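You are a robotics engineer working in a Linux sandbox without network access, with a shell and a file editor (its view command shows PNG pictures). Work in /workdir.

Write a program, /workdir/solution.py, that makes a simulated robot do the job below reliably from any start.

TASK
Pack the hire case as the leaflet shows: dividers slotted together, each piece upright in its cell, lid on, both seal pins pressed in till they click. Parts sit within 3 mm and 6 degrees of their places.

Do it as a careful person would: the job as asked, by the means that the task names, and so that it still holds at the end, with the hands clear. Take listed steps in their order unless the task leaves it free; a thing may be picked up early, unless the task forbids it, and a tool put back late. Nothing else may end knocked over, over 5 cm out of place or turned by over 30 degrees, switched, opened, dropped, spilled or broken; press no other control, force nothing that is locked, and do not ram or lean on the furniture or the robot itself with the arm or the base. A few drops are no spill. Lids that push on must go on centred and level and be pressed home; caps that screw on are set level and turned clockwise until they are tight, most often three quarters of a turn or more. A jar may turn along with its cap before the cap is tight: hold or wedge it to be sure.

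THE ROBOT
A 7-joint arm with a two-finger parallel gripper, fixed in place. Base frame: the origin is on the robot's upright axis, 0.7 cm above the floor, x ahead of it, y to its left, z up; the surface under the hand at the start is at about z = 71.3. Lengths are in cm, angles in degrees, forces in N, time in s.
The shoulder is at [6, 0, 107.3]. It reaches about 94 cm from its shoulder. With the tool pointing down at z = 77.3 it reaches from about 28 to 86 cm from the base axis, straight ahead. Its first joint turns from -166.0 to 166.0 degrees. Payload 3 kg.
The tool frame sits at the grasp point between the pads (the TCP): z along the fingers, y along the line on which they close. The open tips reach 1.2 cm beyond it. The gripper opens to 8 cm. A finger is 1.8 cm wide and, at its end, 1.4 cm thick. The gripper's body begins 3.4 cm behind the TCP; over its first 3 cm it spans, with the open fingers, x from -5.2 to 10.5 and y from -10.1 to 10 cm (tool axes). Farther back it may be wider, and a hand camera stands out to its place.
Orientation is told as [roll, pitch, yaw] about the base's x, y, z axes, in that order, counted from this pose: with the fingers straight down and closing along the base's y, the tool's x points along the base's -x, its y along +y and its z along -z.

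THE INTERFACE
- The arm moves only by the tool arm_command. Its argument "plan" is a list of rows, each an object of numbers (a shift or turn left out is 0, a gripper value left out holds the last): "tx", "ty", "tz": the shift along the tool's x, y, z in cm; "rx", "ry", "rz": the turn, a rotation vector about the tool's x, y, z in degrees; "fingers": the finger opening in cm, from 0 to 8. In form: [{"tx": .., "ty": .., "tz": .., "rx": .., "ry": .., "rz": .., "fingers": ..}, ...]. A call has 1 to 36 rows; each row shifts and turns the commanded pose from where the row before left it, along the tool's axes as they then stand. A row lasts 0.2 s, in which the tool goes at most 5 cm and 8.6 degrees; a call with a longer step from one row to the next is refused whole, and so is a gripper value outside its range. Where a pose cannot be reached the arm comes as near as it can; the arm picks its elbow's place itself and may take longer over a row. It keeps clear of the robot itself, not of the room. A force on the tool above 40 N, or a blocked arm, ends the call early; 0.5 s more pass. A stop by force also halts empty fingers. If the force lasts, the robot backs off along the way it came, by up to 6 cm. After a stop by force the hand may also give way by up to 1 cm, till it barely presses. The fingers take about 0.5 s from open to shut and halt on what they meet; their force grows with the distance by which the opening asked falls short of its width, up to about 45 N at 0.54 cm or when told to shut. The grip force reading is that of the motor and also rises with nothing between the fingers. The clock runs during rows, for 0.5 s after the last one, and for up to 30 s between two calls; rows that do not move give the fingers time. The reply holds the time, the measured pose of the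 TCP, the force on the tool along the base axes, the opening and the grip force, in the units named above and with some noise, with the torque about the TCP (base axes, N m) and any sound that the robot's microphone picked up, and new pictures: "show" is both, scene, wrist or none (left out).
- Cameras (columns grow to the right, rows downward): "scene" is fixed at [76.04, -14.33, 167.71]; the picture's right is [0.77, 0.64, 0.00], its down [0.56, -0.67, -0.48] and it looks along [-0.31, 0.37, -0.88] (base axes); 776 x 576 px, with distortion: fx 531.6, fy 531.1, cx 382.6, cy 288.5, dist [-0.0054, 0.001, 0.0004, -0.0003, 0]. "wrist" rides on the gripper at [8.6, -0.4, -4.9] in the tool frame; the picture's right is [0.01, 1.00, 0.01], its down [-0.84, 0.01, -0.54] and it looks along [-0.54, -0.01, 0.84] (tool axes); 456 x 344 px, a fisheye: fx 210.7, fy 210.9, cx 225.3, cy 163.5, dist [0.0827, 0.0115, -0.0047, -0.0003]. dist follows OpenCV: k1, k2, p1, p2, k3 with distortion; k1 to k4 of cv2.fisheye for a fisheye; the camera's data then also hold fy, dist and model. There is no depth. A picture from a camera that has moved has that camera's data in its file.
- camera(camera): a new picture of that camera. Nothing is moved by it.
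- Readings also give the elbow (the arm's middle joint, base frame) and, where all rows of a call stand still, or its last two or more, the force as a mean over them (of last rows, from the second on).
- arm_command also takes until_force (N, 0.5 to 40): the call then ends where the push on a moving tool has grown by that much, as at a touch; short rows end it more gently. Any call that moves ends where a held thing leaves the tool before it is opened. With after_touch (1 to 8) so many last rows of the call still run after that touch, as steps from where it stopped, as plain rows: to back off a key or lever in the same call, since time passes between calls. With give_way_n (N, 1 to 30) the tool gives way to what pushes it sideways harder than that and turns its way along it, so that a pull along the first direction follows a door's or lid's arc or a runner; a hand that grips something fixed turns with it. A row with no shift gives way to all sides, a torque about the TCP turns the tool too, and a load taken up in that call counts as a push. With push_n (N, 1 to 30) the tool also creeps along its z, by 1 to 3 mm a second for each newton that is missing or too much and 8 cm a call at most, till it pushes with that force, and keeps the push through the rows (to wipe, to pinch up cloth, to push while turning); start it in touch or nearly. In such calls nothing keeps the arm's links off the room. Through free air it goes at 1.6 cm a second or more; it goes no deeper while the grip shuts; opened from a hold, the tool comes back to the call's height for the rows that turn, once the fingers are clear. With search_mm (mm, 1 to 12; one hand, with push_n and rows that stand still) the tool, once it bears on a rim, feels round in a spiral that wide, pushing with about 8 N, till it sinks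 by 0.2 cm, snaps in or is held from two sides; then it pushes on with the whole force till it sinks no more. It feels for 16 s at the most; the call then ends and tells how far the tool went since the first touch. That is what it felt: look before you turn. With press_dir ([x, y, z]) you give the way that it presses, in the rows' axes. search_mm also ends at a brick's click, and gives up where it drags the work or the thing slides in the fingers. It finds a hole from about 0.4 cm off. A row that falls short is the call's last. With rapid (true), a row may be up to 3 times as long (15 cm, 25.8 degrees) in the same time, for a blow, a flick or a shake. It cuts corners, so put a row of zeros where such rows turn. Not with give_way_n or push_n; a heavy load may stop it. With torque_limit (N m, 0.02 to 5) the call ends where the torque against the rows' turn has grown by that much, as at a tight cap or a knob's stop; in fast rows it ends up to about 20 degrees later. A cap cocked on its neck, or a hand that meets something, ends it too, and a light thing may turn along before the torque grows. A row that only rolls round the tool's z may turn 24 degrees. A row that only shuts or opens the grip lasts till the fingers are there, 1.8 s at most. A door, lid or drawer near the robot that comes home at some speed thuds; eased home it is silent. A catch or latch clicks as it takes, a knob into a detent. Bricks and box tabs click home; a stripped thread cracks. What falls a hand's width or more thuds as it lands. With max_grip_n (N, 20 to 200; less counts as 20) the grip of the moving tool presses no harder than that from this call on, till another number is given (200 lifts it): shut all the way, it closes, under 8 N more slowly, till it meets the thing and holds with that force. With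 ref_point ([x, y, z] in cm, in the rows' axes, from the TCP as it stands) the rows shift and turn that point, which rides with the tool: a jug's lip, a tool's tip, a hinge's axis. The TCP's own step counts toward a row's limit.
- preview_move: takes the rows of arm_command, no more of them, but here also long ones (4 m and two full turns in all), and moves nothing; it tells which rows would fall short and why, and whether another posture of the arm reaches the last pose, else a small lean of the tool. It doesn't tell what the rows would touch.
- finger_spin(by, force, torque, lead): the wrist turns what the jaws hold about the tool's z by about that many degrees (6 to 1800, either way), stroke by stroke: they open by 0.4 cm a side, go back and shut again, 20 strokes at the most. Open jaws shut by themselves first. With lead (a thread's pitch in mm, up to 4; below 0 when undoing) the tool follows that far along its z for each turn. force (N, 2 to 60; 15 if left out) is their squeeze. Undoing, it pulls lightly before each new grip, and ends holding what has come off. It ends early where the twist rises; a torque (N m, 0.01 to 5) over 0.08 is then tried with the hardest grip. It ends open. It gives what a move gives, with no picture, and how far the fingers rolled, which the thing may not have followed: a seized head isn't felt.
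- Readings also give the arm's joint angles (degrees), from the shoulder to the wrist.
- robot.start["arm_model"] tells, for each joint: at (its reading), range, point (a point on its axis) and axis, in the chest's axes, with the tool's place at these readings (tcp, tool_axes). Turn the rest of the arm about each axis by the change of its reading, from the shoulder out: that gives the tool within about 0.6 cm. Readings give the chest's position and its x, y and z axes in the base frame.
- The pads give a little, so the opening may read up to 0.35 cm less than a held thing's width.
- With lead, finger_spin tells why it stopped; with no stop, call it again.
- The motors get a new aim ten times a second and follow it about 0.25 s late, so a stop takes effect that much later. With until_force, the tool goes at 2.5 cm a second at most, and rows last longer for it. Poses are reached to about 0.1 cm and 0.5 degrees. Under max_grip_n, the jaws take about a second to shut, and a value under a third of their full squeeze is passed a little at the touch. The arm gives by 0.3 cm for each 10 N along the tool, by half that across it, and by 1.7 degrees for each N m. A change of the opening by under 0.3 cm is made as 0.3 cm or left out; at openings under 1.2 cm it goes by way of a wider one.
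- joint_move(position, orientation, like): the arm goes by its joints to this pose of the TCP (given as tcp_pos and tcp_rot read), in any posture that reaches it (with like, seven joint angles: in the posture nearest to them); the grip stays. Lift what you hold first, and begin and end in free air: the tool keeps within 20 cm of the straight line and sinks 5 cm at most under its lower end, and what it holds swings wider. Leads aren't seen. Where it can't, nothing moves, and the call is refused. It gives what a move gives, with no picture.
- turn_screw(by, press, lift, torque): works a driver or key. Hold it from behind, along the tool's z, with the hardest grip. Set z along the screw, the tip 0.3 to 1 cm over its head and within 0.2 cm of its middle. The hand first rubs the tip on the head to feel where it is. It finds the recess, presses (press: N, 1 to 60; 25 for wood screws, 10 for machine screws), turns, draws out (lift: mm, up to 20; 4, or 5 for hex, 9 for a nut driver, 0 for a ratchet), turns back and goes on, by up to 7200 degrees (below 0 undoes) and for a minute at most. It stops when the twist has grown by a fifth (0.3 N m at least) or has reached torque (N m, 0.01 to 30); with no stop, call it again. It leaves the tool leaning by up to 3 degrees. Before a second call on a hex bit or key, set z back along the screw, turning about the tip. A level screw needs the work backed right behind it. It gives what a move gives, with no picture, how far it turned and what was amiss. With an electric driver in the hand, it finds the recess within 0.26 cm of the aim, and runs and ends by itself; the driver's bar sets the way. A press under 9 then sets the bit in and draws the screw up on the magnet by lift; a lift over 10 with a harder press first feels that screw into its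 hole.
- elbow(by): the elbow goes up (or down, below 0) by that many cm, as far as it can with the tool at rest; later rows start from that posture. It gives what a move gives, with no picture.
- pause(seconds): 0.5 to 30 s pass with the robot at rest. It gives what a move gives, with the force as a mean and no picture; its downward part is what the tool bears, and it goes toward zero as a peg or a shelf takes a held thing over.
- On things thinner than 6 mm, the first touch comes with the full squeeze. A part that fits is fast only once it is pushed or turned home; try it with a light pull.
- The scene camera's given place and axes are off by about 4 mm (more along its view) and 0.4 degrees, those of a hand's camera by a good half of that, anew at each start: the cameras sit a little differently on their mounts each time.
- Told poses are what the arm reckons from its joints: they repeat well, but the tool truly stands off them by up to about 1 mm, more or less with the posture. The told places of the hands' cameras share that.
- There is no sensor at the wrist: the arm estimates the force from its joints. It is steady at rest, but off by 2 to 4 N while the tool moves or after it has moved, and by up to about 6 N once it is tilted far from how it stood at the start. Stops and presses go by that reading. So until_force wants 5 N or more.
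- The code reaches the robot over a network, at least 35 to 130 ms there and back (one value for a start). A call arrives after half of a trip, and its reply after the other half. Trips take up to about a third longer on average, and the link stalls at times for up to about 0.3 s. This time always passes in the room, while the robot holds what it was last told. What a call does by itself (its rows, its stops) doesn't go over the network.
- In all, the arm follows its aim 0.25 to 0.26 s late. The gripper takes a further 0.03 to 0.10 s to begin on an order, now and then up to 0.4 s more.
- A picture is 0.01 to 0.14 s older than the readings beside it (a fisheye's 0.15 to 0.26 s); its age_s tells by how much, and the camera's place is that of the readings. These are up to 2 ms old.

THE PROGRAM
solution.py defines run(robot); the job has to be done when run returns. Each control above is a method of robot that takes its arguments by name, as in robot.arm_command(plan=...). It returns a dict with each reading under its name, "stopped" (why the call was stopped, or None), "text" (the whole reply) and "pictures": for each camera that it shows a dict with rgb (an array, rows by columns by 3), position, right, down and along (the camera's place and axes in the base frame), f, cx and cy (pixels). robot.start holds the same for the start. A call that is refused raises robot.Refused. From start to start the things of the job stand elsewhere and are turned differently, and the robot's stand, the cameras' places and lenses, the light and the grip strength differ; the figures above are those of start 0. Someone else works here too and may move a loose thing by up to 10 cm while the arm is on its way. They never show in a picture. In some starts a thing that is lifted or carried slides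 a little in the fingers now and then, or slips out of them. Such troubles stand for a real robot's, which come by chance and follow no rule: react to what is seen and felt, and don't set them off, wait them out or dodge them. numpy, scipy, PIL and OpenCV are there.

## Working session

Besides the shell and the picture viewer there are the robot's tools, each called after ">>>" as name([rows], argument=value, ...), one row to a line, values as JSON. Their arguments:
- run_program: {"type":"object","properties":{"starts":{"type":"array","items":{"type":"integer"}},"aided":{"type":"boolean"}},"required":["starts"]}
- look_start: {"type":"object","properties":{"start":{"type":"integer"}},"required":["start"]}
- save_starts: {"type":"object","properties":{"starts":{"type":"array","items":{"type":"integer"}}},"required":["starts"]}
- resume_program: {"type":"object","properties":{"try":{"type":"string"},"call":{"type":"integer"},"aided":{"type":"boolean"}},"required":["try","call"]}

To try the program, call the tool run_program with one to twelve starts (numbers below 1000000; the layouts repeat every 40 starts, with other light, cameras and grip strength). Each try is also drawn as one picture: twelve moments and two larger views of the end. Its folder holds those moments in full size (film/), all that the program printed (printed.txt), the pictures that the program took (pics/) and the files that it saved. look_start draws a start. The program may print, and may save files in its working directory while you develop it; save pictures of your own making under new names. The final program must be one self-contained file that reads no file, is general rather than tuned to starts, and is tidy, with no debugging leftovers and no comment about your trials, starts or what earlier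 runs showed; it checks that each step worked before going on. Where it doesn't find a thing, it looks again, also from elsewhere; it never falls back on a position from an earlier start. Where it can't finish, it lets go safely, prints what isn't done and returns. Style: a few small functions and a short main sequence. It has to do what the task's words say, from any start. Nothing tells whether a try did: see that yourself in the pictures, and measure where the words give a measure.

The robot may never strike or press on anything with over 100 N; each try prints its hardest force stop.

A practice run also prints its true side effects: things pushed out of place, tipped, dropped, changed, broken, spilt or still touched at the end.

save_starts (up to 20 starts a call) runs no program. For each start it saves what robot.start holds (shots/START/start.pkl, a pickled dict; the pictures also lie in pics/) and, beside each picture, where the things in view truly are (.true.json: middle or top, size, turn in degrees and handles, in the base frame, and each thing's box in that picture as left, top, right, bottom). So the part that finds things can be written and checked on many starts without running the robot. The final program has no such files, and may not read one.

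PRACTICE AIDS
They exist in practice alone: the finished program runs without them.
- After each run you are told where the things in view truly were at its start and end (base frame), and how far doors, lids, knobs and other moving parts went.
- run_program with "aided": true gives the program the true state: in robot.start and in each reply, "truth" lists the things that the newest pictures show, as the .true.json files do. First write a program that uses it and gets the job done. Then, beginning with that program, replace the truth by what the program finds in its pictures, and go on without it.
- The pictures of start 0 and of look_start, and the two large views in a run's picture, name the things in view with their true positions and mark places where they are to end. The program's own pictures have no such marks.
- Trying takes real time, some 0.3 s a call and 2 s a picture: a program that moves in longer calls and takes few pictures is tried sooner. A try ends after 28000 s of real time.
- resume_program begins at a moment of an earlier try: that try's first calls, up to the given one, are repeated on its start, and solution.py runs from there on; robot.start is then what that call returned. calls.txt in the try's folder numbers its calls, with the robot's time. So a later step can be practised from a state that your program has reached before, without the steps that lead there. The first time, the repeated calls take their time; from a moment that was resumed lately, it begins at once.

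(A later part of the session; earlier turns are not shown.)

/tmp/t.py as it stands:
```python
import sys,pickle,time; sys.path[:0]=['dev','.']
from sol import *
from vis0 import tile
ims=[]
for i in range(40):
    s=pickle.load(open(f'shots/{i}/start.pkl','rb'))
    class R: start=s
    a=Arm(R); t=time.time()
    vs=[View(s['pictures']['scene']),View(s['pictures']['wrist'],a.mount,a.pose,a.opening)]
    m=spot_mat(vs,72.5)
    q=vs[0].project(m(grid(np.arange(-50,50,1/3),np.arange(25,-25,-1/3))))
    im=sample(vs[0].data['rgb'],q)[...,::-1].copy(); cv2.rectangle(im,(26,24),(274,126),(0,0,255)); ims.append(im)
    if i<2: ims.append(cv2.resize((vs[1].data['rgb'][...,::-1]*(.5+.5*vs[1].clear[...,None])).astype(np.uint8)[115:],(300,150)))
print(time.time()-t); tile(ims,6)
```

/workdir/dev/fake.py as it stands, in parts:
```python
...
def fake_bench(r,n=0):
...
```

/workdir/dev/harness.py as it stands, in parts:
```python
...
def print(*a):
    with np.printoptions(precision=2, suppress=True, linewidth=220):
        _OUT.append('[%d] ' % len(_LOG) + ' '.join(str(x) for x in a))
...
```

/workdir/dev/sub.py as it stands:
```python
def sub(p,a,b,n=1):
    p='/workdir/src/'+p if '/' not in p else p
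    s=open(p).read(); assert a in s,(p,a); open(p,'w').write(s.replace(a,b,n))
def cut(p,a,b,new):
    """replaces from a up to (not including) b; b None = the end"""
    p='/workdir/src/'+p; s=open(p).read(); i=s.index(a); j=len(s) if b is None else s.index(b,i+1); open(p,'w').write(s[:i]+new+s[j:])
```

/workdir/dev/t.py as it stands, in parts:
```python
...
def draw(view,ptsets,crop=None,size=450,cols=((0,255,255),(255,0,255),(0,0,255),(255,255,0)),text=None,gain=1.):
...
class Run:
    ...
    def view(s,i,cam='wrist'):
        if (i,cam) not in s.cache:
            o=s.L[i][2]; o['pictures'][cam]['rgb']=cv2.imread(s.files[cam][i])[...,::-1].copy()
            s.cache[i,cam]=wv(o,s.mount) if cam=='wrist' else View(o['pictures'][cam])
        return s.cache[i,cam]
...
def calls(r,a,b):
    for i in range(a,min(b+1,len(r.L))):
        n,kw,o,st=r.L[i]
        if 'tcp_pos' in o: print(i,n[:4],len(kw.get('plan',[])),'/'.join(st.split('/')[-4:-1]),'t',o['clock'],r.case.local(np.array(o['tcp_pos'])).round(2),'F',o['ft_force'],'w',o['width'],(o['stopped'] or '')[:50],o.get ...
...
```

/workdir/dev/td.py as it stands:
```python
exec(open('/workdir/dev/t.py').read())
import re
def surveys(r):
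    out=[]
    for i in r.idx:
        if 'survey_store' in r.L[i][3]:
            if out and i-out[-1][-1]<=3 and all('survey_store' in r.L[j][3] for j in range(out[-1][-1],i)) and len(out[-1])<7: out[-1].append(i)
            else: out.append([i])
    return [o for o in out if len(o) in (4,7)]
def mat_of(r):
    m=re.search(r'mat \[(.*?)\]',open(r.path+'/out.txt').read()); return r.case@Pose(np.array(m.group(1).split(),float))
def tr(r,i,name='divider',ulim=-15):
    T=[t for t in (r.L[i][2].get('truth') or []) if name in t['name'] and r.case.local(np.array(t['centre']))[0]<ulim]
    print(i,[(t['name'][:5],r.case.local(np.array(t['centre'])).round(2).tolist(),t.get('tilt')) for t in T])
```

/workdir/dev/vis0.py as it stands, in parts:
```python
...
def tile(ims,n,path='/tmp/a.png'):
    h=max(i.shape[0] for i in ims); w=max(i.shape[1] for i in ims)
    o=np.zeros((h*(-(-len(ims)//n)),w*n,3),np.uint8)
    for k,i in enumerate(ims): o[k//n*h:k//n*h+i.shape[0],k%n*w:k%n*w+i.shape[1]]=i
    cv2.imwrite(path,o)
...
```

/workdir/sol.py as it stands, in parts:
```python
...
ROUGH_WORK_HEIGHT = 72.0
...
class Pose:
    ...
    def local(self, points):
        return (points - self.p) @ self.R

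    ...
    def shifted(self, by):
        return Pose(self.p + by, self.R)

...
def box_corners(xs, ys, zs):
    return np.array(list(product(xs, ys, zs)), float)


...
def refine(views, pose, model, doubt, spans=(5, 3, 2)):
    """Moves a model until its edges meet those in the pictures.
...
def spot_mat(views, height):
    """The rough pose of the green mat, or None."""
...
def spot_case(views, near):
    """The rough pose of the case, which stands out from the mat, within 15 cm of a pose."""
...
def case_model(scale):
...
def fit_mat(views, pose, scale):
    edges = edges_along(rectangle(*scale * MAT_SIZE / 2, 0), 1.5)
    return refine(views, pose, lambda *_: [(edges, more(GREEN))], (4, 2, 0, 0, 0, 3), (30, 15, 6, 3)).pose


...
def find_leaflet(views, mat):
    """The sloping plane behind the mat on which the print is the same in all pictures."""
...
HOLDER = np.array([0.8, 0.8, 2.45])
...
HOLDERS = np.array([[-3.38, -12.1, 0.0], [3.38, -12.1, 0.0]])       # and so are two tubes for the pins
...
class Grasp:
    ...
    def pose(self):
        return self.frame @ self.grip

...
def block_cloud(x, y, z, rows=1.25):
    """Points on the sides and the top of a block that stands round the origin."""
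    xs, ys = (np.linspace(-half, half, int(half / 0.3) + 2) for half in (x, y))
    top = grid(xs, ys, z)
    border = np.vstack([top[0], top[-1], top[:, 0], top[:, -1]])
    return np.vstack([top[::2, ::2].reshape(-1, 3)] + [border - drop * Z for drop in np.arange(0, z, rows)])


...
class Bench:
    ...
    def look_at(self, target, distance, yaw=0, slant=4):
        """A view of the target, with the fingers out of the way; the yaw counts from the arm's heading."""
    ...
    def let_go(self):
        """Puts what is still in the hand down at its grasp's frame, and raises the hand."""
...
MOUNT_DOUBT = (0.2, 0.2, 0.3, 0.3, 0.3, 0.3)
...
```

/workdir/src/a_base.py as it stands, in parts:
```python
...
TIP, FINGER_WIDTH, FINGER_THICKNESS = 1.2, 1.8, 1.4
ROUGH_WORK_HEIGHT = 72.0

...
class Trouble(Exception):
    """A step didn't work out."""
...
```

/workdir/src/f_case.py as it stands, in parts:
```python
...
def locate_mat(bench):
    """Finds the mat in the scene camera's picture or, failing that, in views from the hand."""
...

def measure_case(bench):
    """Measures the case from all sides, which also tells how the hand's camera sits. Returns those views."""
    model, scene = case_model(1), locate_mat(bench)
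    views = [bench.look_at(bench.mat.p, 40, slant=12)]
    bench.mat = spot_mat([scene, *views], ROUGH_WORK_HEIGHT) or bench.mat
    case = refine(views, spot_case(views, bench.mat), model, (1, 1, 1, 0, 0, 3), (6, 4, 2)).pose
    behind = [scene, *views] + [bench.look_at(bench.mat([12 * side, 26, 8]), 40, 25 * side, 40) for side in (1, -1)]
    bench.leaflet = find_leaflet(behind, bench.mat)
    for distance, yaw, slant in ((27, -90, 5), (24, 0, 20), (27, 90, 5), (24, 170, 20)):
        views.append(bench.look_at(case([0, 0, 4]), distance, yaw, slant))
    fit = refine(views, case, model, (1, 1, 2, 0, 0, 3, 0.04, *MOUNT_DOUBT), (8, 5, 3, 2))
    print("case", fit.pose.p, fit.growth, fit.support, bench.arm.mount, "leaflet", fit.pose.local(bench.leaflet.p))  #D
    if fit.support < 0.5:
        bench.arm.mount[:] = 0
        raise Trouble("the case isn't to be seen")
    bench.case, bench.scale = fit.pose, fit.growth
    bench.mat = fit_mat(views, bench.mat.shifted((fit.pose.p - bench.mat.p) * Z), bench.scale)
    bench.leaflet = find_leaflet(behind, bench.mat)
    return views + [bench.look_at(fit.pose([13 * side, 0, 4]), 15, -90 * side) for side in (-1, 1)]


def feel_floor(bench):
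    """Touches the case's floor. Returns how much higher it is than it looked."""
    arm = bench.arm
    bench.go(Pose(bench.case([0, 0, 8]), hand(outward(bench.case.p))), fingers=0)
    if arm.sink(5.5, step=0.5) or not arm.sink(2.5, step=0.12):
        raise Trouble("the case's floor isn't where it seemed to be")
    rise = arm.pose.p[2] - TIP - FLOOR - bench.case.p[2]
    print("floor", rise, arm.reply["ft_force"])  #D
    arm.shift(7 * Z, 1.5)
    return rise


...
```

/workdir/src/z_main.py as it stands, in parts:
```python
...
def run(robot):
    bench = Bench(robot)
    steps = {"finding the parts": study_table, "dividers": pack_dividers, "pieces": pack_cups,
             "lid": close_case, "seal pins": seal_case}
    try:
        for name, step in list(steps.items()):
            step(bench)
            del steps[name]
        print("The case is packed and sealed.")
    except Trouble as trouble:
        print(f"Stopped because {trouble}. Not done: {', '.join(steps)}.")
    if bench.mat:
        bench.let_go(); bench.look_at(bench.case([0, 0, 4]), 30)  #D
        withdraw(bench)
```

View /tmp/a.png

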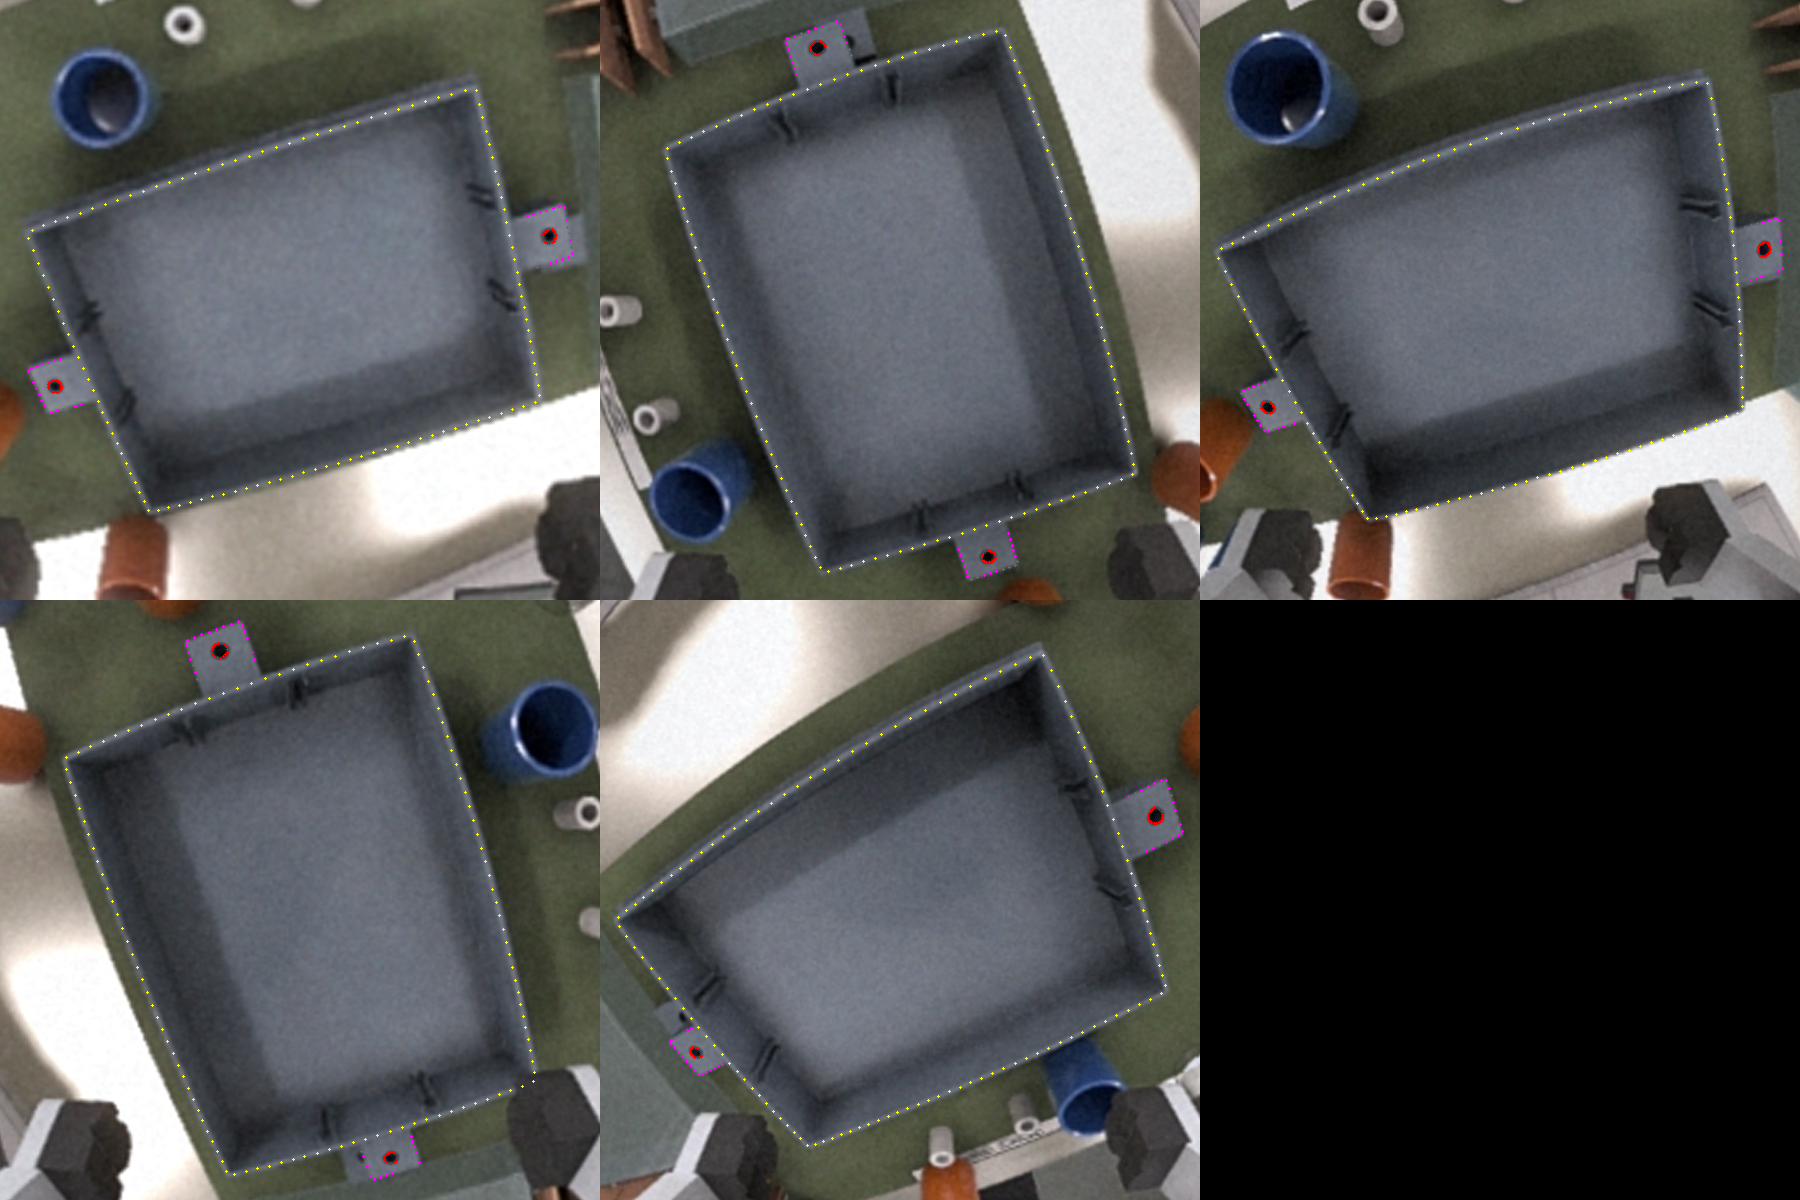

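```bash
cd /workdir && cat > /tmp/c67.py <<'E'
exec(open('/workdir/dev/t.py').read())
model=case_model(1)
for p in sorted(glob.glob('runs/03[023]_*')):
    r=Run(p[5:]); 
    ids=[i for i in r.idx if 'measure_case' in r.L[i][3]]
    ids=[ids[0]]+ids[3:7]
    m0=r.mount.copy(); r.mount[:]=0
    V=[r.view(i) for i in ids]; sc=r.view(1,'scene')
    mat=spot_mat([sc,V[0]],ROUGH_WORK_HEIGHT)
    t=time.time(); out=[]
    for rise in (-2,0,2):
        g=spot_case(V,mat.shifted(rise*Z))
        f=refine(V,g,model,(1,1,2,0,0,3,.04),(8,5,3,3)); out.append(f)
    b=max(out,key=lambda f:f.support)
    f=refine(V,b.pose,case_model(b.growth),(1,1,2,0,0,3,.04,*MOUNT_DOUBT),(5,3,2))
    print(p[5:],[round(float(o.support),2) for o in out],'->%.2f'%f.support,'z %.1f'%f.pose.p[2],'s %.3f'%(f.growth*b.growth),(r.case.local(f.pose.p).round(2),round(r.scale,3)) if hasattr(r,'case') else '','%.1fs'%(time.time()-t))
E
timeout 550 python3 /tmp/c67.py
```

```text
Traceback (most recent call last):
  File "/tmp/c67.py", line 6, in <module>
    ids=[ids[0]]+ids[3:7]
         ~~~^^^
IndexError: list index out of range
```

```bash
cd /workdir && python3 - <<'E'
exec(open('/workdir/dev/t.py').read())
for n in ('030_start0','033_start66','033_start57'):
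    r=Run(n); print([(i,r.L[i][3]) for i in r.idx[:11]])
E
```

```text
[(0, ''), (2, 'study_case/look_at/look_from/follow/_command'), (3, 'study_case/look_at/look_from/follow/_command'), (4, 'study_case/look_at/look_from/follow/_command'), (5, 'study_case/look_at/look_from/follow/_command'), (6, 'study_case/look_at/look_from/follow/_command'), (7, 'study_case/look_at/look_from/follow/_command'), (8, 'study_case/look_at/look_from/follow/_command'), (9, 'study_case/look_at/look_from/follow/_command'), (11, 'study_case/look_at/look_from/follow/_command'), (16, 'pack_dividers/persist/bring_divider/take_divider/survey_table/survey_cups/look_at/look_from/follow/_command')]
[(0, ''), (2, 'study_table/measure_case/look_at/look_from/follow/_command'), (3, 'study_table/measure_case/look_at/look_from/follow/_command'), (4, 'study_table/measure_case/look_at/look_from/follow/_command'), (5, 'study_table/measure_case/look_at/look_from/follow/_command'), (6, 'study_table/measure_case/look_at/look_from/follow/_command'), (7, 'study_table/measure_case/look_at/look_from/follow/_command'), (8, 'study_table/measure_case/look_at/look_from/follow/_command')]
[(0, ''), (2, 'study_table/measure_case/look_at/look_from/follow/_command'), (3, 'study_table/measure_case/look_at/look_from/follow/_command'), (4, 'study_table/measure_case/look_at/look_from/follow/_command'), (5, 'study_table/measure_case/look_at/look_from/follow/_command'), (6, 'study_table/measure_case/look_at/look_from/follow/_command'), (7, 'study_table/measure_case/look_at/look_from/follow/_command'), (8, 'study_table/measure_case/look_at/look_from/follow/_command'), (9, 'study_table/measure_case/look_at/look_from/follow/_command'), (11, 'study_table/measure_case/look_at/look_from/follow/_command'), (12, 'study_table/survey_table/survey_cups/look_at/look_from/follow/_command')]
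```

```bash
cd /workdir && sed -i "s/if 'measure_case' in r.L\[i\]\[3\]\]/if 'measure_case' in r.L[i][3] or 'study_case' in r.L[i][3]]/" /tmp/c67.py && timeout 550 python3 /tmp/c67.py
```

```text
030_start0 [0.91, 0.91, 0.25] ->0.94 z 71.9 s 0.970 (array([ 0.  ,  0.01, -0.02]), np.float64(0.964)) 0.6s
030_start1 [0.33, 0.52, 0.52] ->0.90 z 73.5 s 0.966 (array([-0.01,  0.01,  0.07]), np.float64(0.965)) 0.7s
030_start11 [0.21, 0.44, 0.34] ->0.94 z 73.5 s 1.029 (array([-0.01,  0.  , -0.01]), np.float64(1.026)) 0.6s
030_start2 [0.91, 0.91, 0.91] ->0.92 z 72.5 s 0.996 (array([-0.  , -0.  ,  0.04]), np.float64(0.989)) 0.6s
030_start21 [0.49, 0.49, 0.49] ->0.96 z 73.0 s 1.011 (array([-0.  ,  0.01,  0.03]), np.float64(1.006)) 0.7s
030_start22 [0.67, 0.67, 0.67] ->0.88 z 72.6 s 0.987 (array([-0.  ,  0.  ,  0.03]), np.float64(0.982)) 0.6s
030_start23 [0.3, 0.64, 0.64] ->0.94 z 73.3 s 0.980 (array([-0. ,  0. ,  0.1]), np.float64(0.976)) 0.7s
030_start24 [0.26, 0.84, 0.84] ->0.87 z 72.5 s 1.031 (array([-0.  ,  0.01,  0.09]), np.float64(1.027)) 0.6s
030_start4 [0.76, 0.76, 0.76] ->0.88 z 72.6 s 0.973 (array([-0.01,  0.01,  0.1 ]), np.float64(0.973)) 0.6s
030_start7 [0.81, 0.81, 0.81] ->0.87 z 71.9 s 1.012 (array([ 0.01, -0.  ,  0.12]), np.float64(1.009)) 0.6s
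030_start8 [0.83, 0.83, 0.82] ->0.85 z 73.5 s 0.964 (array([-0.  ,  0.01,  0.2 ]), np.float64(0.961)) 0.6s
030_start9 [0.77, 0.77, 0.77] ->0.91 z 71.9 s 0.991 (array([0.  , 0.01, 0.06]), np.float64(0.985)) 0.6s
032_start43 [0.29, 0.98, 0.98] ->0.98 z 72.0 s 1.038 (array([-0.  ,  0.  , -0.06]), np.float64(1.034)) 0.6s
032_start45 [0.52, 0.52, 0.51] ->0.95 z 72.7 s 1.007 (array([-0.01,  0.01,  0.14]), np.float64(1.005)) 0.6s
032_start46 [0.93, 0.93, 0.93] ->0.95 z 72.0 s 1.035 (array([ 0.01,  0.01, -0.02]), np.float64(1.03)) 0.6s
032_start48 [0.37, 0.4, 0.4] ->0.92 z 73.7 s 0.965 (array([ 0.02, -0.01,  0.31]), np.float64(0.961)) 0.6s
032_start49 [0.38, 0.38, 0.34] ->0.83 z 72.0 s 0.988 (array([0.  , 0.01, 0.18]), np.float64(0.984)) 0.6s
032_start51 [0.22, 0.48, 0.48] ->0.92 z 73.5 s 1.029 (array([-0.01,  0.01,  0.06]), np.float64(1.028)) 0.7s
032_start53 [0.44, 0.44, 0.41] ->0.91 z 71.8 s 0.977 (array([0.01, 0.  , 0.18]), np.float64(0.976)) 0.6s
032_start54 [0.93, 0.93, 0.41] ->0.93 z 71.9 s 0.986 (array([0.  , 0.01, 0.12]), np.float64(0.978)) 0.6s
032_start62 [0.45, 0.45, 0.44] ->0.94 z 72.6 s 0.984 (array([-0.01,  0.01, -0.05]), np.float64(0.982)) 0.7s
032_start63 [0.46, 0.46, 0.46] ->0.84 z 73.2 s 0.980 (array([0.01, 0.  , 0.08]), np.float64(0.975)) 0.6s
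032_start67 [0.76, 0.76, 0.76] ->0.94 z 73.0 s 0.982 (array([ 0.01,  0.  , -0.08]), np.float64(0.976)) 0.6s
032_start77 [0.59, 0.6, 0.2] ->0.96 z 72.1 s 0.959 (array([0.01, 0.  , 0.07]), np.float64(0.957)) 0.6s
033_start49 [0.38, 0.38, 0.33] ->0.84 z 71.9 s 0.988 (array([-0.  ,  0.01,  0.15]), np.float64(0.984)) 0.7s
033_start55 [0.18, 0.75, 0.75] ->0.92 z 73.3 s 1.030 (array([-0.  ,  0.  ,  0.06]), np.float64(1.027)) 0.6s
033_start56 [0.3, 0.32, 0.3] ->0.91 z 73.2 s 0.976 (array([-0. ,  0. ,  0.2]), np.float64(0.971)) 0.7s
033_start57 [0.19, 0.33, 0.81] ->0.92 z 73.3 s 1.026 (array([ 0.01,  0.02, -0.12]), np.float64(1.02)) 0.6s
033_start58 [0.78, 0.78, 0.78] ->0.94 z 72.3 s 0.980 (array([ 0.  , -0.  ,  0.04]), np.float64(0.977)) 0.6s
033_start60 [0.62, 0.62, 0.62] ->0.89 z 72.1 s 0.984 (array([-0.  ,  0.01,  0.  ]), np.float64(0.979)) 0.6s
033_start65 [0.22, 0.47, 0.47] ->0.94 z 72.9 s 1.021 (array([0.  , 0.01, 0.14]), np.float64(1.016)) 0.6s
033_start66 [0.14, 0.27, 0.83] ->0.91 z 73.5 s 1.039  0.6s
033_start68 [0.91, 0.91, 0.91] ->0.96 z 73.2 s 0.995 (array([-0.01,  0.  ,  0.01]), np.float64(0.993)) 0.6s
033_start69 [0.55, 0.55, 0.55] ->0.94 z 72.4 s 1.006 (array([-0.01,  0.  ,  0.04]), np.float64(1.0)) 0.6s
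033_start77 [0.57, 0.57, 0.2] ->0.96 z 72.1 s 0.960 (array([ 0.01, -0.  ,  0.05]), np.float64(0.957)) 0.6s
033_start94 [0.8, 0.8, 0.8] ->0.88 z 71.8 s 0.980 (array([-0.01, -0.  ,  0.02]), np.float64(0.979)) 0.6s
```

```bash
cd /workdir && python3 - <<'E'
exec(open('dev/sub.py').read())
sub('a_base.py','ROUGH_WORK_HEIGHT = 72.0','ROUGH_WORK_HEIGHT = 72.5        # only where the search begins')
cut('f_case.py','def measure_case','def feel_floor','''def fit_case(views, near):
    """The case's pose and scale, or None. A good fit also sets the hand camera's mount right."""
    for rise in (0, 1.5, -1.5):
        guess = spot_case(views, near.shifted(rise * Z))
        fit = refine(views, guess, case_model(1), (1, 1, 2, 0, 0, 3, 0.04, *MOUNT_DOUBT), (8, 8, 5, 3, 2))
        print("case", fit.pose.p, fit.growth, fit.support, views[0].mount)  #D
        if fit.support > 0.6:
            return fit
        views[0].mount[:] = 0
    return None


def measure_case(bench):
    """Measures the case from all sides, and the mat and the leaflet with it. Returns the views of the case."""
    scene = locate_mat(bench)
    for aside in (0, -20, 10):
        views = [bench.look_at(bench.mat.p, 40, aside, 12)]
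        bench.mat = spot_mat([scene, *views], ROUGH_WORK_HEIGHT) or bench.mat
        rough = spot_case(views, bench.mat)
        behind = [scene, *views] + [bench.look_at(bench.mat([12 * side, 26, 8]), 40, 25 * side, 40) for side in (1, -1)]
        bench.leaflet = find_leaflet(behind, bench.mat)
        for distance, yaw, slant in ((27, -90, 5), (24, 0, 20), (27, 90, 5), (24, 170, 20)):
            views.append(bench.look_at(rough([0, 0, 4]), distance, yaw + aside, slant))
        if fit := fit_case(views, rough):
            bench.case, bench.scale = fit.pose, fit.growth
            bench.mat = fit_mat(views, bench.mat.shifted((fit.pose.p - bench.mat.p) * Z), bench.scale)
            bench.leaflet = find_leaflet(behind, bench.mat)
            return views + [bench.look_at(fit.pose([13 * side, 0, 4]), 15, -90 * side) for side in (-1, 1)]
    raise Trouble("the case isn't to be seen")


''')
sub('z_main.py','bench.let_go(); bench.look_at(bench.case([0, 0, 4]), 30)  #D','bench.let_go(); bench.case and bench.look_at(bench.case([0, 0, 4]), 30)  #D')
E
dev/mk.sh dev/harness.py; cat > /tmp/c67.py <<'E'
exec(open('/workdir/dev/t.py').read())
S=[]
sol.print=lambda *a:S.append(round(float(a[3]),2))
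for p in sorted(glob.glob('runs/03[023]_*')+glob.glob('runs/016_*')):
    r=Run(p[5:]); S.clear()
    ids=[i for i in r.idx if 'measure_case' in r.L[i][3] or 'study_case' in r.L[i][3]]
    ids=[ids[0]]+ids[3:7]
    r.mount[:]=0
    V=[r.view(i) for i in ids]; sc=r.view(0,'scene')
    mat=spot_mat([sc,V[0]],ROUGH_WORK_HEIGHT)
    f=fit_case(V,spot_case(V[:1],mat))
    print(p[5:],S,(r.case.local(f.pose.p).round(1),round(float(f.growth-r.scale),3)) if hasattr(r,'case') and f else '',end=' | ')
E
timeout 550 python3 /tmp/c67.py
```

```text
016_start10 [0.93] (array([-0. ,  0. , -0.1]), 0.003) | 016_start12 [0.94] (array([0. , 0. , 0.1]), 0.006) | 016_start21 [0.96] (array([-0. ,  0. , -0.1]), 0.006) | 016_start22 [0.88] (array([ 0. ,  0. , -0.1]), 0.007) | 016_start23 [0.94] (array([-0. ,  0. ,  0.1]), 0.005) | 016_start24 [0.88] (array([-0. ,  0. ,  0.1]), 0.004) | 016_start27 [0.81] (array([-0.,  0.,  0.]), 0.004) | 016_start3 [0.93] (array([0. , 0. , 0.1]), 0.003) | 016_start37 [0.93] (array([0. , 0. , 0.1]), 0.002) | 016_start8 [0.85] (array([-0. ,  0. ,  0.2]), 0.003) | 030_start0 [0.94] (array([ 0.,  0., -0.]), 0.006) | 030_start1 [0.9] (array([-0. ,  0. ,  0.1]), 0.002) | 030_start11 [0.94] (array([-0.,  0., -0.]), 0.003) | 030_start2 [0.92] (array([-0., -0.,  0.]), 0.007) | 030_start21 [0.96] (array([-0.,  0.,  0.]), 0.004) | 030_start22 [0.88] (array([-0.,  0.,  0.]), 0.006) | 030_start23 [0.94] (array([-0. , -0. ,  0.1]), 0.004) | 030_start24 [0.87] (array([-0. ,  0. ,  0.1]), 0.004) | 030_start4 [0.89] (array([-0. ,  0. ,  0.1]), 0.001) | 030_start7 [0.87] (array([ 0. , -0. ,  0.1]), 0.004) | 030_start8 [0.84] (array([-0. ,  0. ,  0.2]), 0.003) | 030_start9 [0.91] (array([0. , 0. , 0.1]), 0.006) | 032_start43 [0.98] (array([-0. ,  0. , -0.1]), 0.004) | 032_start45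 [0.95] (array([-0. ,  0. ,  0.1]), 0.002) | 032_start46 [0.95] (array([ 0.,  0., -0.]), 0.005) | 032_start48 [0.92] (array([ 0. , -0. ,  0.3]), 0.004) | 032_start49 [0.83] (array([0. , 0. , 0.2]), 0.005) | 032_start51 [0.92] (array([-0. ,  0. ,  0.1]), 0.001) | 032_start53 [0.91] (array([0. , 0. , 0.2]), 0.001) | 032_start54 [0.93] (array([0. , 0. , 0.1]), 0.008) | 032_start62 [0.94] (array([-0. ,  0. , -0.1]), 0.002) | 032_start63 [0.84] (array([0. , 0. , 0.1]), 0.004) | 032_start67 [0.94] (array([ 0. ,  0. , -0.1]), 0.006) | 032_start77 [0.96] (array([ 0. , -0. ,  0.1]), 0.002) | 033_start49 [0.84] (array([-0. ,  0. ,  0.1]), 0.004) | 033_start55 [0.92] (array([-0. ,  0. ,  0.1]), 0.003) | 033_start56 [0.91] (array([-0. ,  0. ,  0.2]), 0.006) | 033_start57 [0.92] (array([ 0. ,  0. , -0.1]), 0.006) | 033_start58 [0.94] (array([ 0., -0.,  0.]), 0.003) | 033_start60 [0.89] (array([-0.,  0.,  0.]), 0.005) | 033_start65 [0.94] (array([0. , 0. , 0.1]), 0.004) | 033_start66 [0.79]  | 033_start68 [0.96] (array([-0.,  0.,  0.]), 0.003) | 033_start69 [0.94] (array([-0.,  0.,  0.]), 0.006) | 033_start77 [0.96] (array([ 0., -0.,  0.]), 0.003) | 033_start94 [0.88] (array([-0., -0.,  0.]), 0.002) | 
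```

```bash
cd /workdir && grep -n "pin\|TROUBLE\|grasp\|aside" runs/033_start57/out.txt | tail -40; python3 - <<'E'
exec(open('/workdir/dev/t.py').read())
r=Run('033_start94'); calls(r,499,512)
E
grep -n "\[49\|\[50\|\[51" runs/033_start94/out.txt; grep -n "HOLDER" src/*.py
```

```text
35:[197] votive glass [ 19.66 -14.21   0.  ] 0 grasp [56. 41.  0. -0.] 2.6 relook [-0.04 -0.06] 0.88
38:[211] votive glass [ 11.04 -19.74   0.  ] 0 grasp [48. 50.  0. -0.] 2.6 relook [-0.12 -0.05] 0.87
42:[228] votive glass [28.09 -2.69  0.  ] 0 grasp [70. 14.  0. -0.] 2.6 relook [-0.08 -0.05] 0.92
45:[242] votive glass [21.07 -6.56  0.  ] 0 grasp [64. 40.  0. -0.] 2.6 relook [-0.09 -0.06] 0.91
48:[256] shot glass [ 29.1  -13.12   0.  ] 0 grasp [62. 49.  0. -0.] 2.6 relook [-0.08 -0.02] 0.6
53:[281] shot glass [19.18 10.61  0.  ] 0 grasp [80. 49.  0. -0.] 2.6 relook [-0.03 -0.06] 0.59
56:[295] shot glass [33.95  7.22  0.  ] 0 grasp [ 82.  45.  11. -11.] 2.6 relook [-0.09  0.03] 0.66
61:[320] shot glass [13.74 13.89 -0.17] 9 grasp [ 83.  44.  18. -11.] 2.6 relook [-0.03  0.03] 0.46
65:[337] sauce pot [ 38.71 -15.55   0.  ] 0 grasp [65. 43.  0. -0.] 2.6 relook [-0.13 -0.03] 0.91
69:[354] sauce pot [39.18 -8.44  0.  ] 0 grasp [71. 39.  0. -0.] 2.6 relook [-0.13 -0.07] 0.95
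77:[382] sauce pot [ 29.   -20.27   0.  ] 0 grasp [56. 38.  0. -0.] 2.6 relook [-0.1 -0. ] 0.96
84:[411] sauce pot [ 41.78 -22.53  -0.42] 11 grasp [ 62. -25.  10.   3.] 2.6 relook [0.01 0.05] 0.88
92:[451] pin [ -5.21 -20.83   1.07] 106 86 0.93
93:[454] pin [20.51  4.37  1.02] -157 90 0.92
94:[456]   grasp [ 0.5  -0.    0.63] [45. 46. 75. 12.  0.  0.] 2.1 1.6 2.0 relook [ 0.   -0.03 -0.03] 0.97
96:[464]   aside [ 29.69 -15.74   1.02] [ 9. 60. 75. 31. -2.  3.]
97:[466] TROUBLE stopped in row 3: the held thing left the tool; the commanded pose is now the measured one
99:[473] pin [20.51  4.37  1.02] -157 90 0.93
100:[476] pin [ -4.61 -17.91   1.58] -41 180 0.76
101:[478]   grasp [0.5 0.  0.6] [ 24.  74.  75. 131.   0.  -0.] 2.1 1.6 2.0 relook [ 0.   -0.07  0.08] 1.0
102:[483]   aside [ 25.61 -15.7    1.02] [13. 58. 75. 28.  0. -0.]
104:[494] pin [ 25.5  -15.66   1.02] 90 90 0.89
105:[496]   grasp [0.6 0.  1.1] [ 13.  59.  75.  28. -24.  44.] 2.1 3.0 0 relook [ 0.   -0.05 -0.02] 1.0
109:[516] pin [ -4.6  -17.88   1.58] -41 180 0.81
110:[518]   grasp [0.77 0.   0.01] [ 44.  48.  75. 196.  12. -43.] 2.1 1.6 2 relook [0.08 0.02 0.  ] 0.72
111:[523]   aside [ 29.69 -15.74   1.02] [  9.  60.  75.  32.  13. -21.]
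112:[526] TROUBLE a part is caught
114:[531] pin [ -4.6  -17.78   1.58] -41 180 0.67
115:[533]   grasp [0.77 0.   0.01] [ 44.  48.  75. 136. -32. -32.] 2.1 1.6 2 relook [0.06 0.1  0.  ] 0.78
116:[534] TROUBLE something is in the hand's way
118:[539] pin [ -4.56 -17.78   1.58] -41 180 0.69
119:[541]   grasp [0.77 0.   0.01] [ 44.  48.  75. 196.  12. -43.] 2.1 1.6 2 relook [0.1  0.02 0.  ] 0.67
120:[543] TROUBLE something is in the hand's way
122:[548] pin [ -4.57 -17.82   1.58] -41 180 0.84
123:[550]   grasp [0.77 0.   0.01] [ 44.  48.  75. 136. -31. -32.] 2.1 1.6 2 relook [0.1  0.07 0.  ] 0.7
124:[551] TROUBLE something is in the hand's way
126:[556] pin [ -4.56 -17.8    1.58] -41 180 0.82
127:[558]   grasp [0.77 0.   0.01] [ 44.  48.  75. 196.  12. -43.] 2.1 1.6 2 relook [0.1  0.01 0.  ] 0.72
128:[560] TROUBLE something is in the hand's way
130:[562] Stopped because something is in the hand's way. Not done: seal pins.
499 arm_ 20 look_at/look_from/follow t 1234.0 [ -7.23 -12.91  18.58] F [1.2, -0.3, -2.5] w 8.0   P
500 arm_ 10 look_at/look_from/follow t 1236.6 [ -4.6  -20.25  11.27] F [0.0, -1.1, 0.3] w 8.0   P
501 arm_ 25 look_at/look_from/follow t 1242.5 [ -9.09 -22.57  11.34] F [0.7, 0.8, 0.8] w 8.0   P
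503 arm_ 24 pick_pin/look_from/follow t 1250.6 [ -6.15 -22.54   9.45] F [2.2, -0.9, 1.1] w 3.09   P
504 arm_ 14 lower/feel/follow t 1254.1 [ -6.09 -22.46   2.64] F [-0.1, -1.2, 0.2] w 3.09   
505 arm_ 7 lower/feel/follow t 1256.0 [ -6.11 -22.41   1.21] F [0.3, -2.1, -1.5] w 3.09 stopped in row 7: the force on the tool passed its  
506 arm_ 6 let_go/go/follow t 1257.8 [ -6.19 -22.46  15.  ] F [-1.8, -2.0, 0.3] w 3.09   
507 arm_ 18 look_at/look_from/follow t 1262.5 [12.95  0.58 12.62] F [0.8, -0.6, -0.4] w 8.0   P
508 arm_ 17 look_at/look_from/follow t 1266.6 [ -4.92 -17.72  18.68] F [1.7, 0.2, -3.8] w 8.0   P
509 arm_ 9 look_at/look_from/follow t 1269.0 [ -4.56 -20.21  11.33] F [0.0, -1.5, -0.9] w 8.0   P
510 arm_ 25 look_at/look_from/follow t 1274.7 [ -8.99 -22.5   11.42] F [-0.2, -1.9, 0.3] w 8.0   P
512 arm_ 17 pick_pin/look_from/follow t 1281.9 [ -6.12 -22.55   9.52] F [0.9, -1.5, 1.2] w 3.06   P
101:[491]   down [ 0.05 -0.02  0.5 ] [ 0.    0.2  -0.07] 1.92
102:[494]   seen [0.14 0.01 0.75] 0.93
103:[498]   pressed [-0.02 -0.1  -0.07] snap
104:[502] pin [ -5.89 -21.8    0.18] -126 92 0.85
105:[504]   grasp [0.5  0.01 0.58] [ 36.  32.  72. -16.  -0.   0.] 2.3 0.8 3.0 relook [ 0.    0.06 -0.12] 0.85
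106:[506] TROUBLE stopped in row 7: the force on the tool passed its limit at 40 N (the readings are from after the stop); the commanded pose is now the measured one
107:[508]   seen [0. 0. 0.] 0.0
108:[511] pin [ -5.89 -21.78   0.13] -126 92 0.86
109:[513]   grasp [0.5  0.01 0.59] [ 36.  32.  72. 164.   0.  -0.] 2.3 0.8 3.0 relook [ 0.   -0.07  0.18] 0.79
110:[517]   drawn in [1.41 0.1  0.6 ]
src/d_parts.py:10:HOLDER = np.array([0.8, 0.8, 2.45])
src/e_bench.py:8:HOLDERS = np.array([[-3.38, -12.1, 0.0], [3.38, -12.1, 0.0]])       # and so are two tubes for the pins
src/e_bench.py:96:        parts += [self.mat(FENCE)] + [self.mat(scale * (block_cloud(*HOLDER) + foot)) for foot in HOLDERS]
```

```bash
cd /workdir && cat dev/fake.py; cat > /tmp/c57.py <<'E'
exec(open('/workdir/dev/t.py').read())
exec(open('/workdir/dev/fake.py').read())
ims=[]
for n,a,b,at in (('033_start57',510,533,[-4.6,-17.8,1]),('033_start94',499,504,[-5.9,-21.8,0.5])):
    r=Run(n); b_=fake_bench(r)
    H=[b_.mat(r.scale*(block_cloud(*HOLDER)+f)) for f in HOLDERS]
    print(r.case.local(b_.mat(r.scale*HOLDERS)))
    for i in [i for i in r.idx if a<=i<=b and 'pin_is_in' not in r.L[i][3] and ('examine' in r.L[i][3] or 'pick_pin' in r.L[i][3])][:3]:
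        ims.append(draw(r.view(i),H,crop=r.case(at+box_corners((-3,3),(-3,3),(0,))),size=450,text='%s %d'%(n[9:],i)))
tile(ims,3)
r=Run('033_start57'); calls(r,517,527); calls(r,532,534)
E
python3 /tmp/c57.py
```

```text
exec(open('/workdir/dev/td.py').read())
class _R: pass
def fake_bench(r,n=0):
    rb=_R(); rb.start=r.L[0][2]; b=Bench(rb); b.scale=r.scale; b.case=r.case; txt=open(r.path+'/out.txt').read()
    b.mat=mat_of(r)
    if os.path.exists(r.path+'/cal2.pkl'):
        a=pickle.load(open(r.path+'/cal2.pkl','rb')); b.mat=Pose(*a[:2]); b.leaflet=Pose(*a[2:])
    m=re.search(r'store \[(.*?)\]',txt); b.lid=r.case@Pose(np.array(m.group(1).split(),float))
    C=eval(re.findall(r'\] cups (.*)',txt)[n])
    b.cups=[Cup([k for k in KINDS if k.name[:2]==c[0]][0],Pose(b.ground(r.case([c[1],c[2],0])))) for c in C]
    b.arm.can_follow=lambda p:True; b.lift=b.let_go=lambda:None
    return b
[[ -6.23  -16.767   0.   ]
 [  0.667 -16.787   0.   ]]
[[ -6.19  -16.118   0.   ]
 [  0.426 -16.156   0.   ]]
517 arm_ 26 pick_pin/look_from/follow t 1279.1 [ -4.3  -18.41   9.51] F [-1.1, 0.8, 1.6] w 3.72   P
518 arm_ 12 lower/feel/follow t 1282.1 [ -4.22 -18.17   3.66] F [-1.2, 1.8, 2.4] w 3.72   
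519 arm_ 7 lower/feel/follow t 1284.0 [ -4.23 -18.31   1.71] F [-1.7, 1.5, 1.1] w 3.72   
520 arm_ 11 take/close_on/grip t 1287.3 [ -4.27 -18.57   1.75] F [-5.0, -4.9, 3.5] w 1.98   
523 arm_ 7 lift/feel/follow t 1290.6 [ -4.21 -18.52   1.88] F [-1.9, -3.6, 1.5] w 1.98 stopped in row 3: the force on the tool changed by  
524 arm_ 4 lift/release/grip t 1292.4 [ -4.18 -18.54   1.87] F [-1.2, 0.3, 2.3] w 3.69   
525 arm_ 5 release/shift/follow t 1293.9 [ -4.21 -18.3    4.87] F [-2.0, 0.4, 0.5] w 3.69   
526 arm_ 5 let_go/go/follow t 1295.5 [ -4.24 -18.34  14.95] F [-1.3, 0.2, 1.0] w 3.69   
527 arm_ 28 look_at/look_from/follow t 1301.8 [13.05  0.01 12.69] F [-0.5, 1.3, 4.8] w 7.98   P
532 arm_ 17 pick_pin/look_from/follow t 1318.3 [ -4.65 -18.22   9.51] F [-0.8, 0.3, -0.5] w 3.66   P
533 arm_ 12 lower/feel/follow t 1321.7 [ -4.58 -18.27   3.99] F [-0.7, -0.4, 9.1] w 3.66 stopped in row 12: the force on the tool changed b  
534 arm_ 5 let_go/go/follow t 1323.2 [ -4.48 -18.27  14.81] F [0.8, 1.7, -0.6] w 3.66   
```

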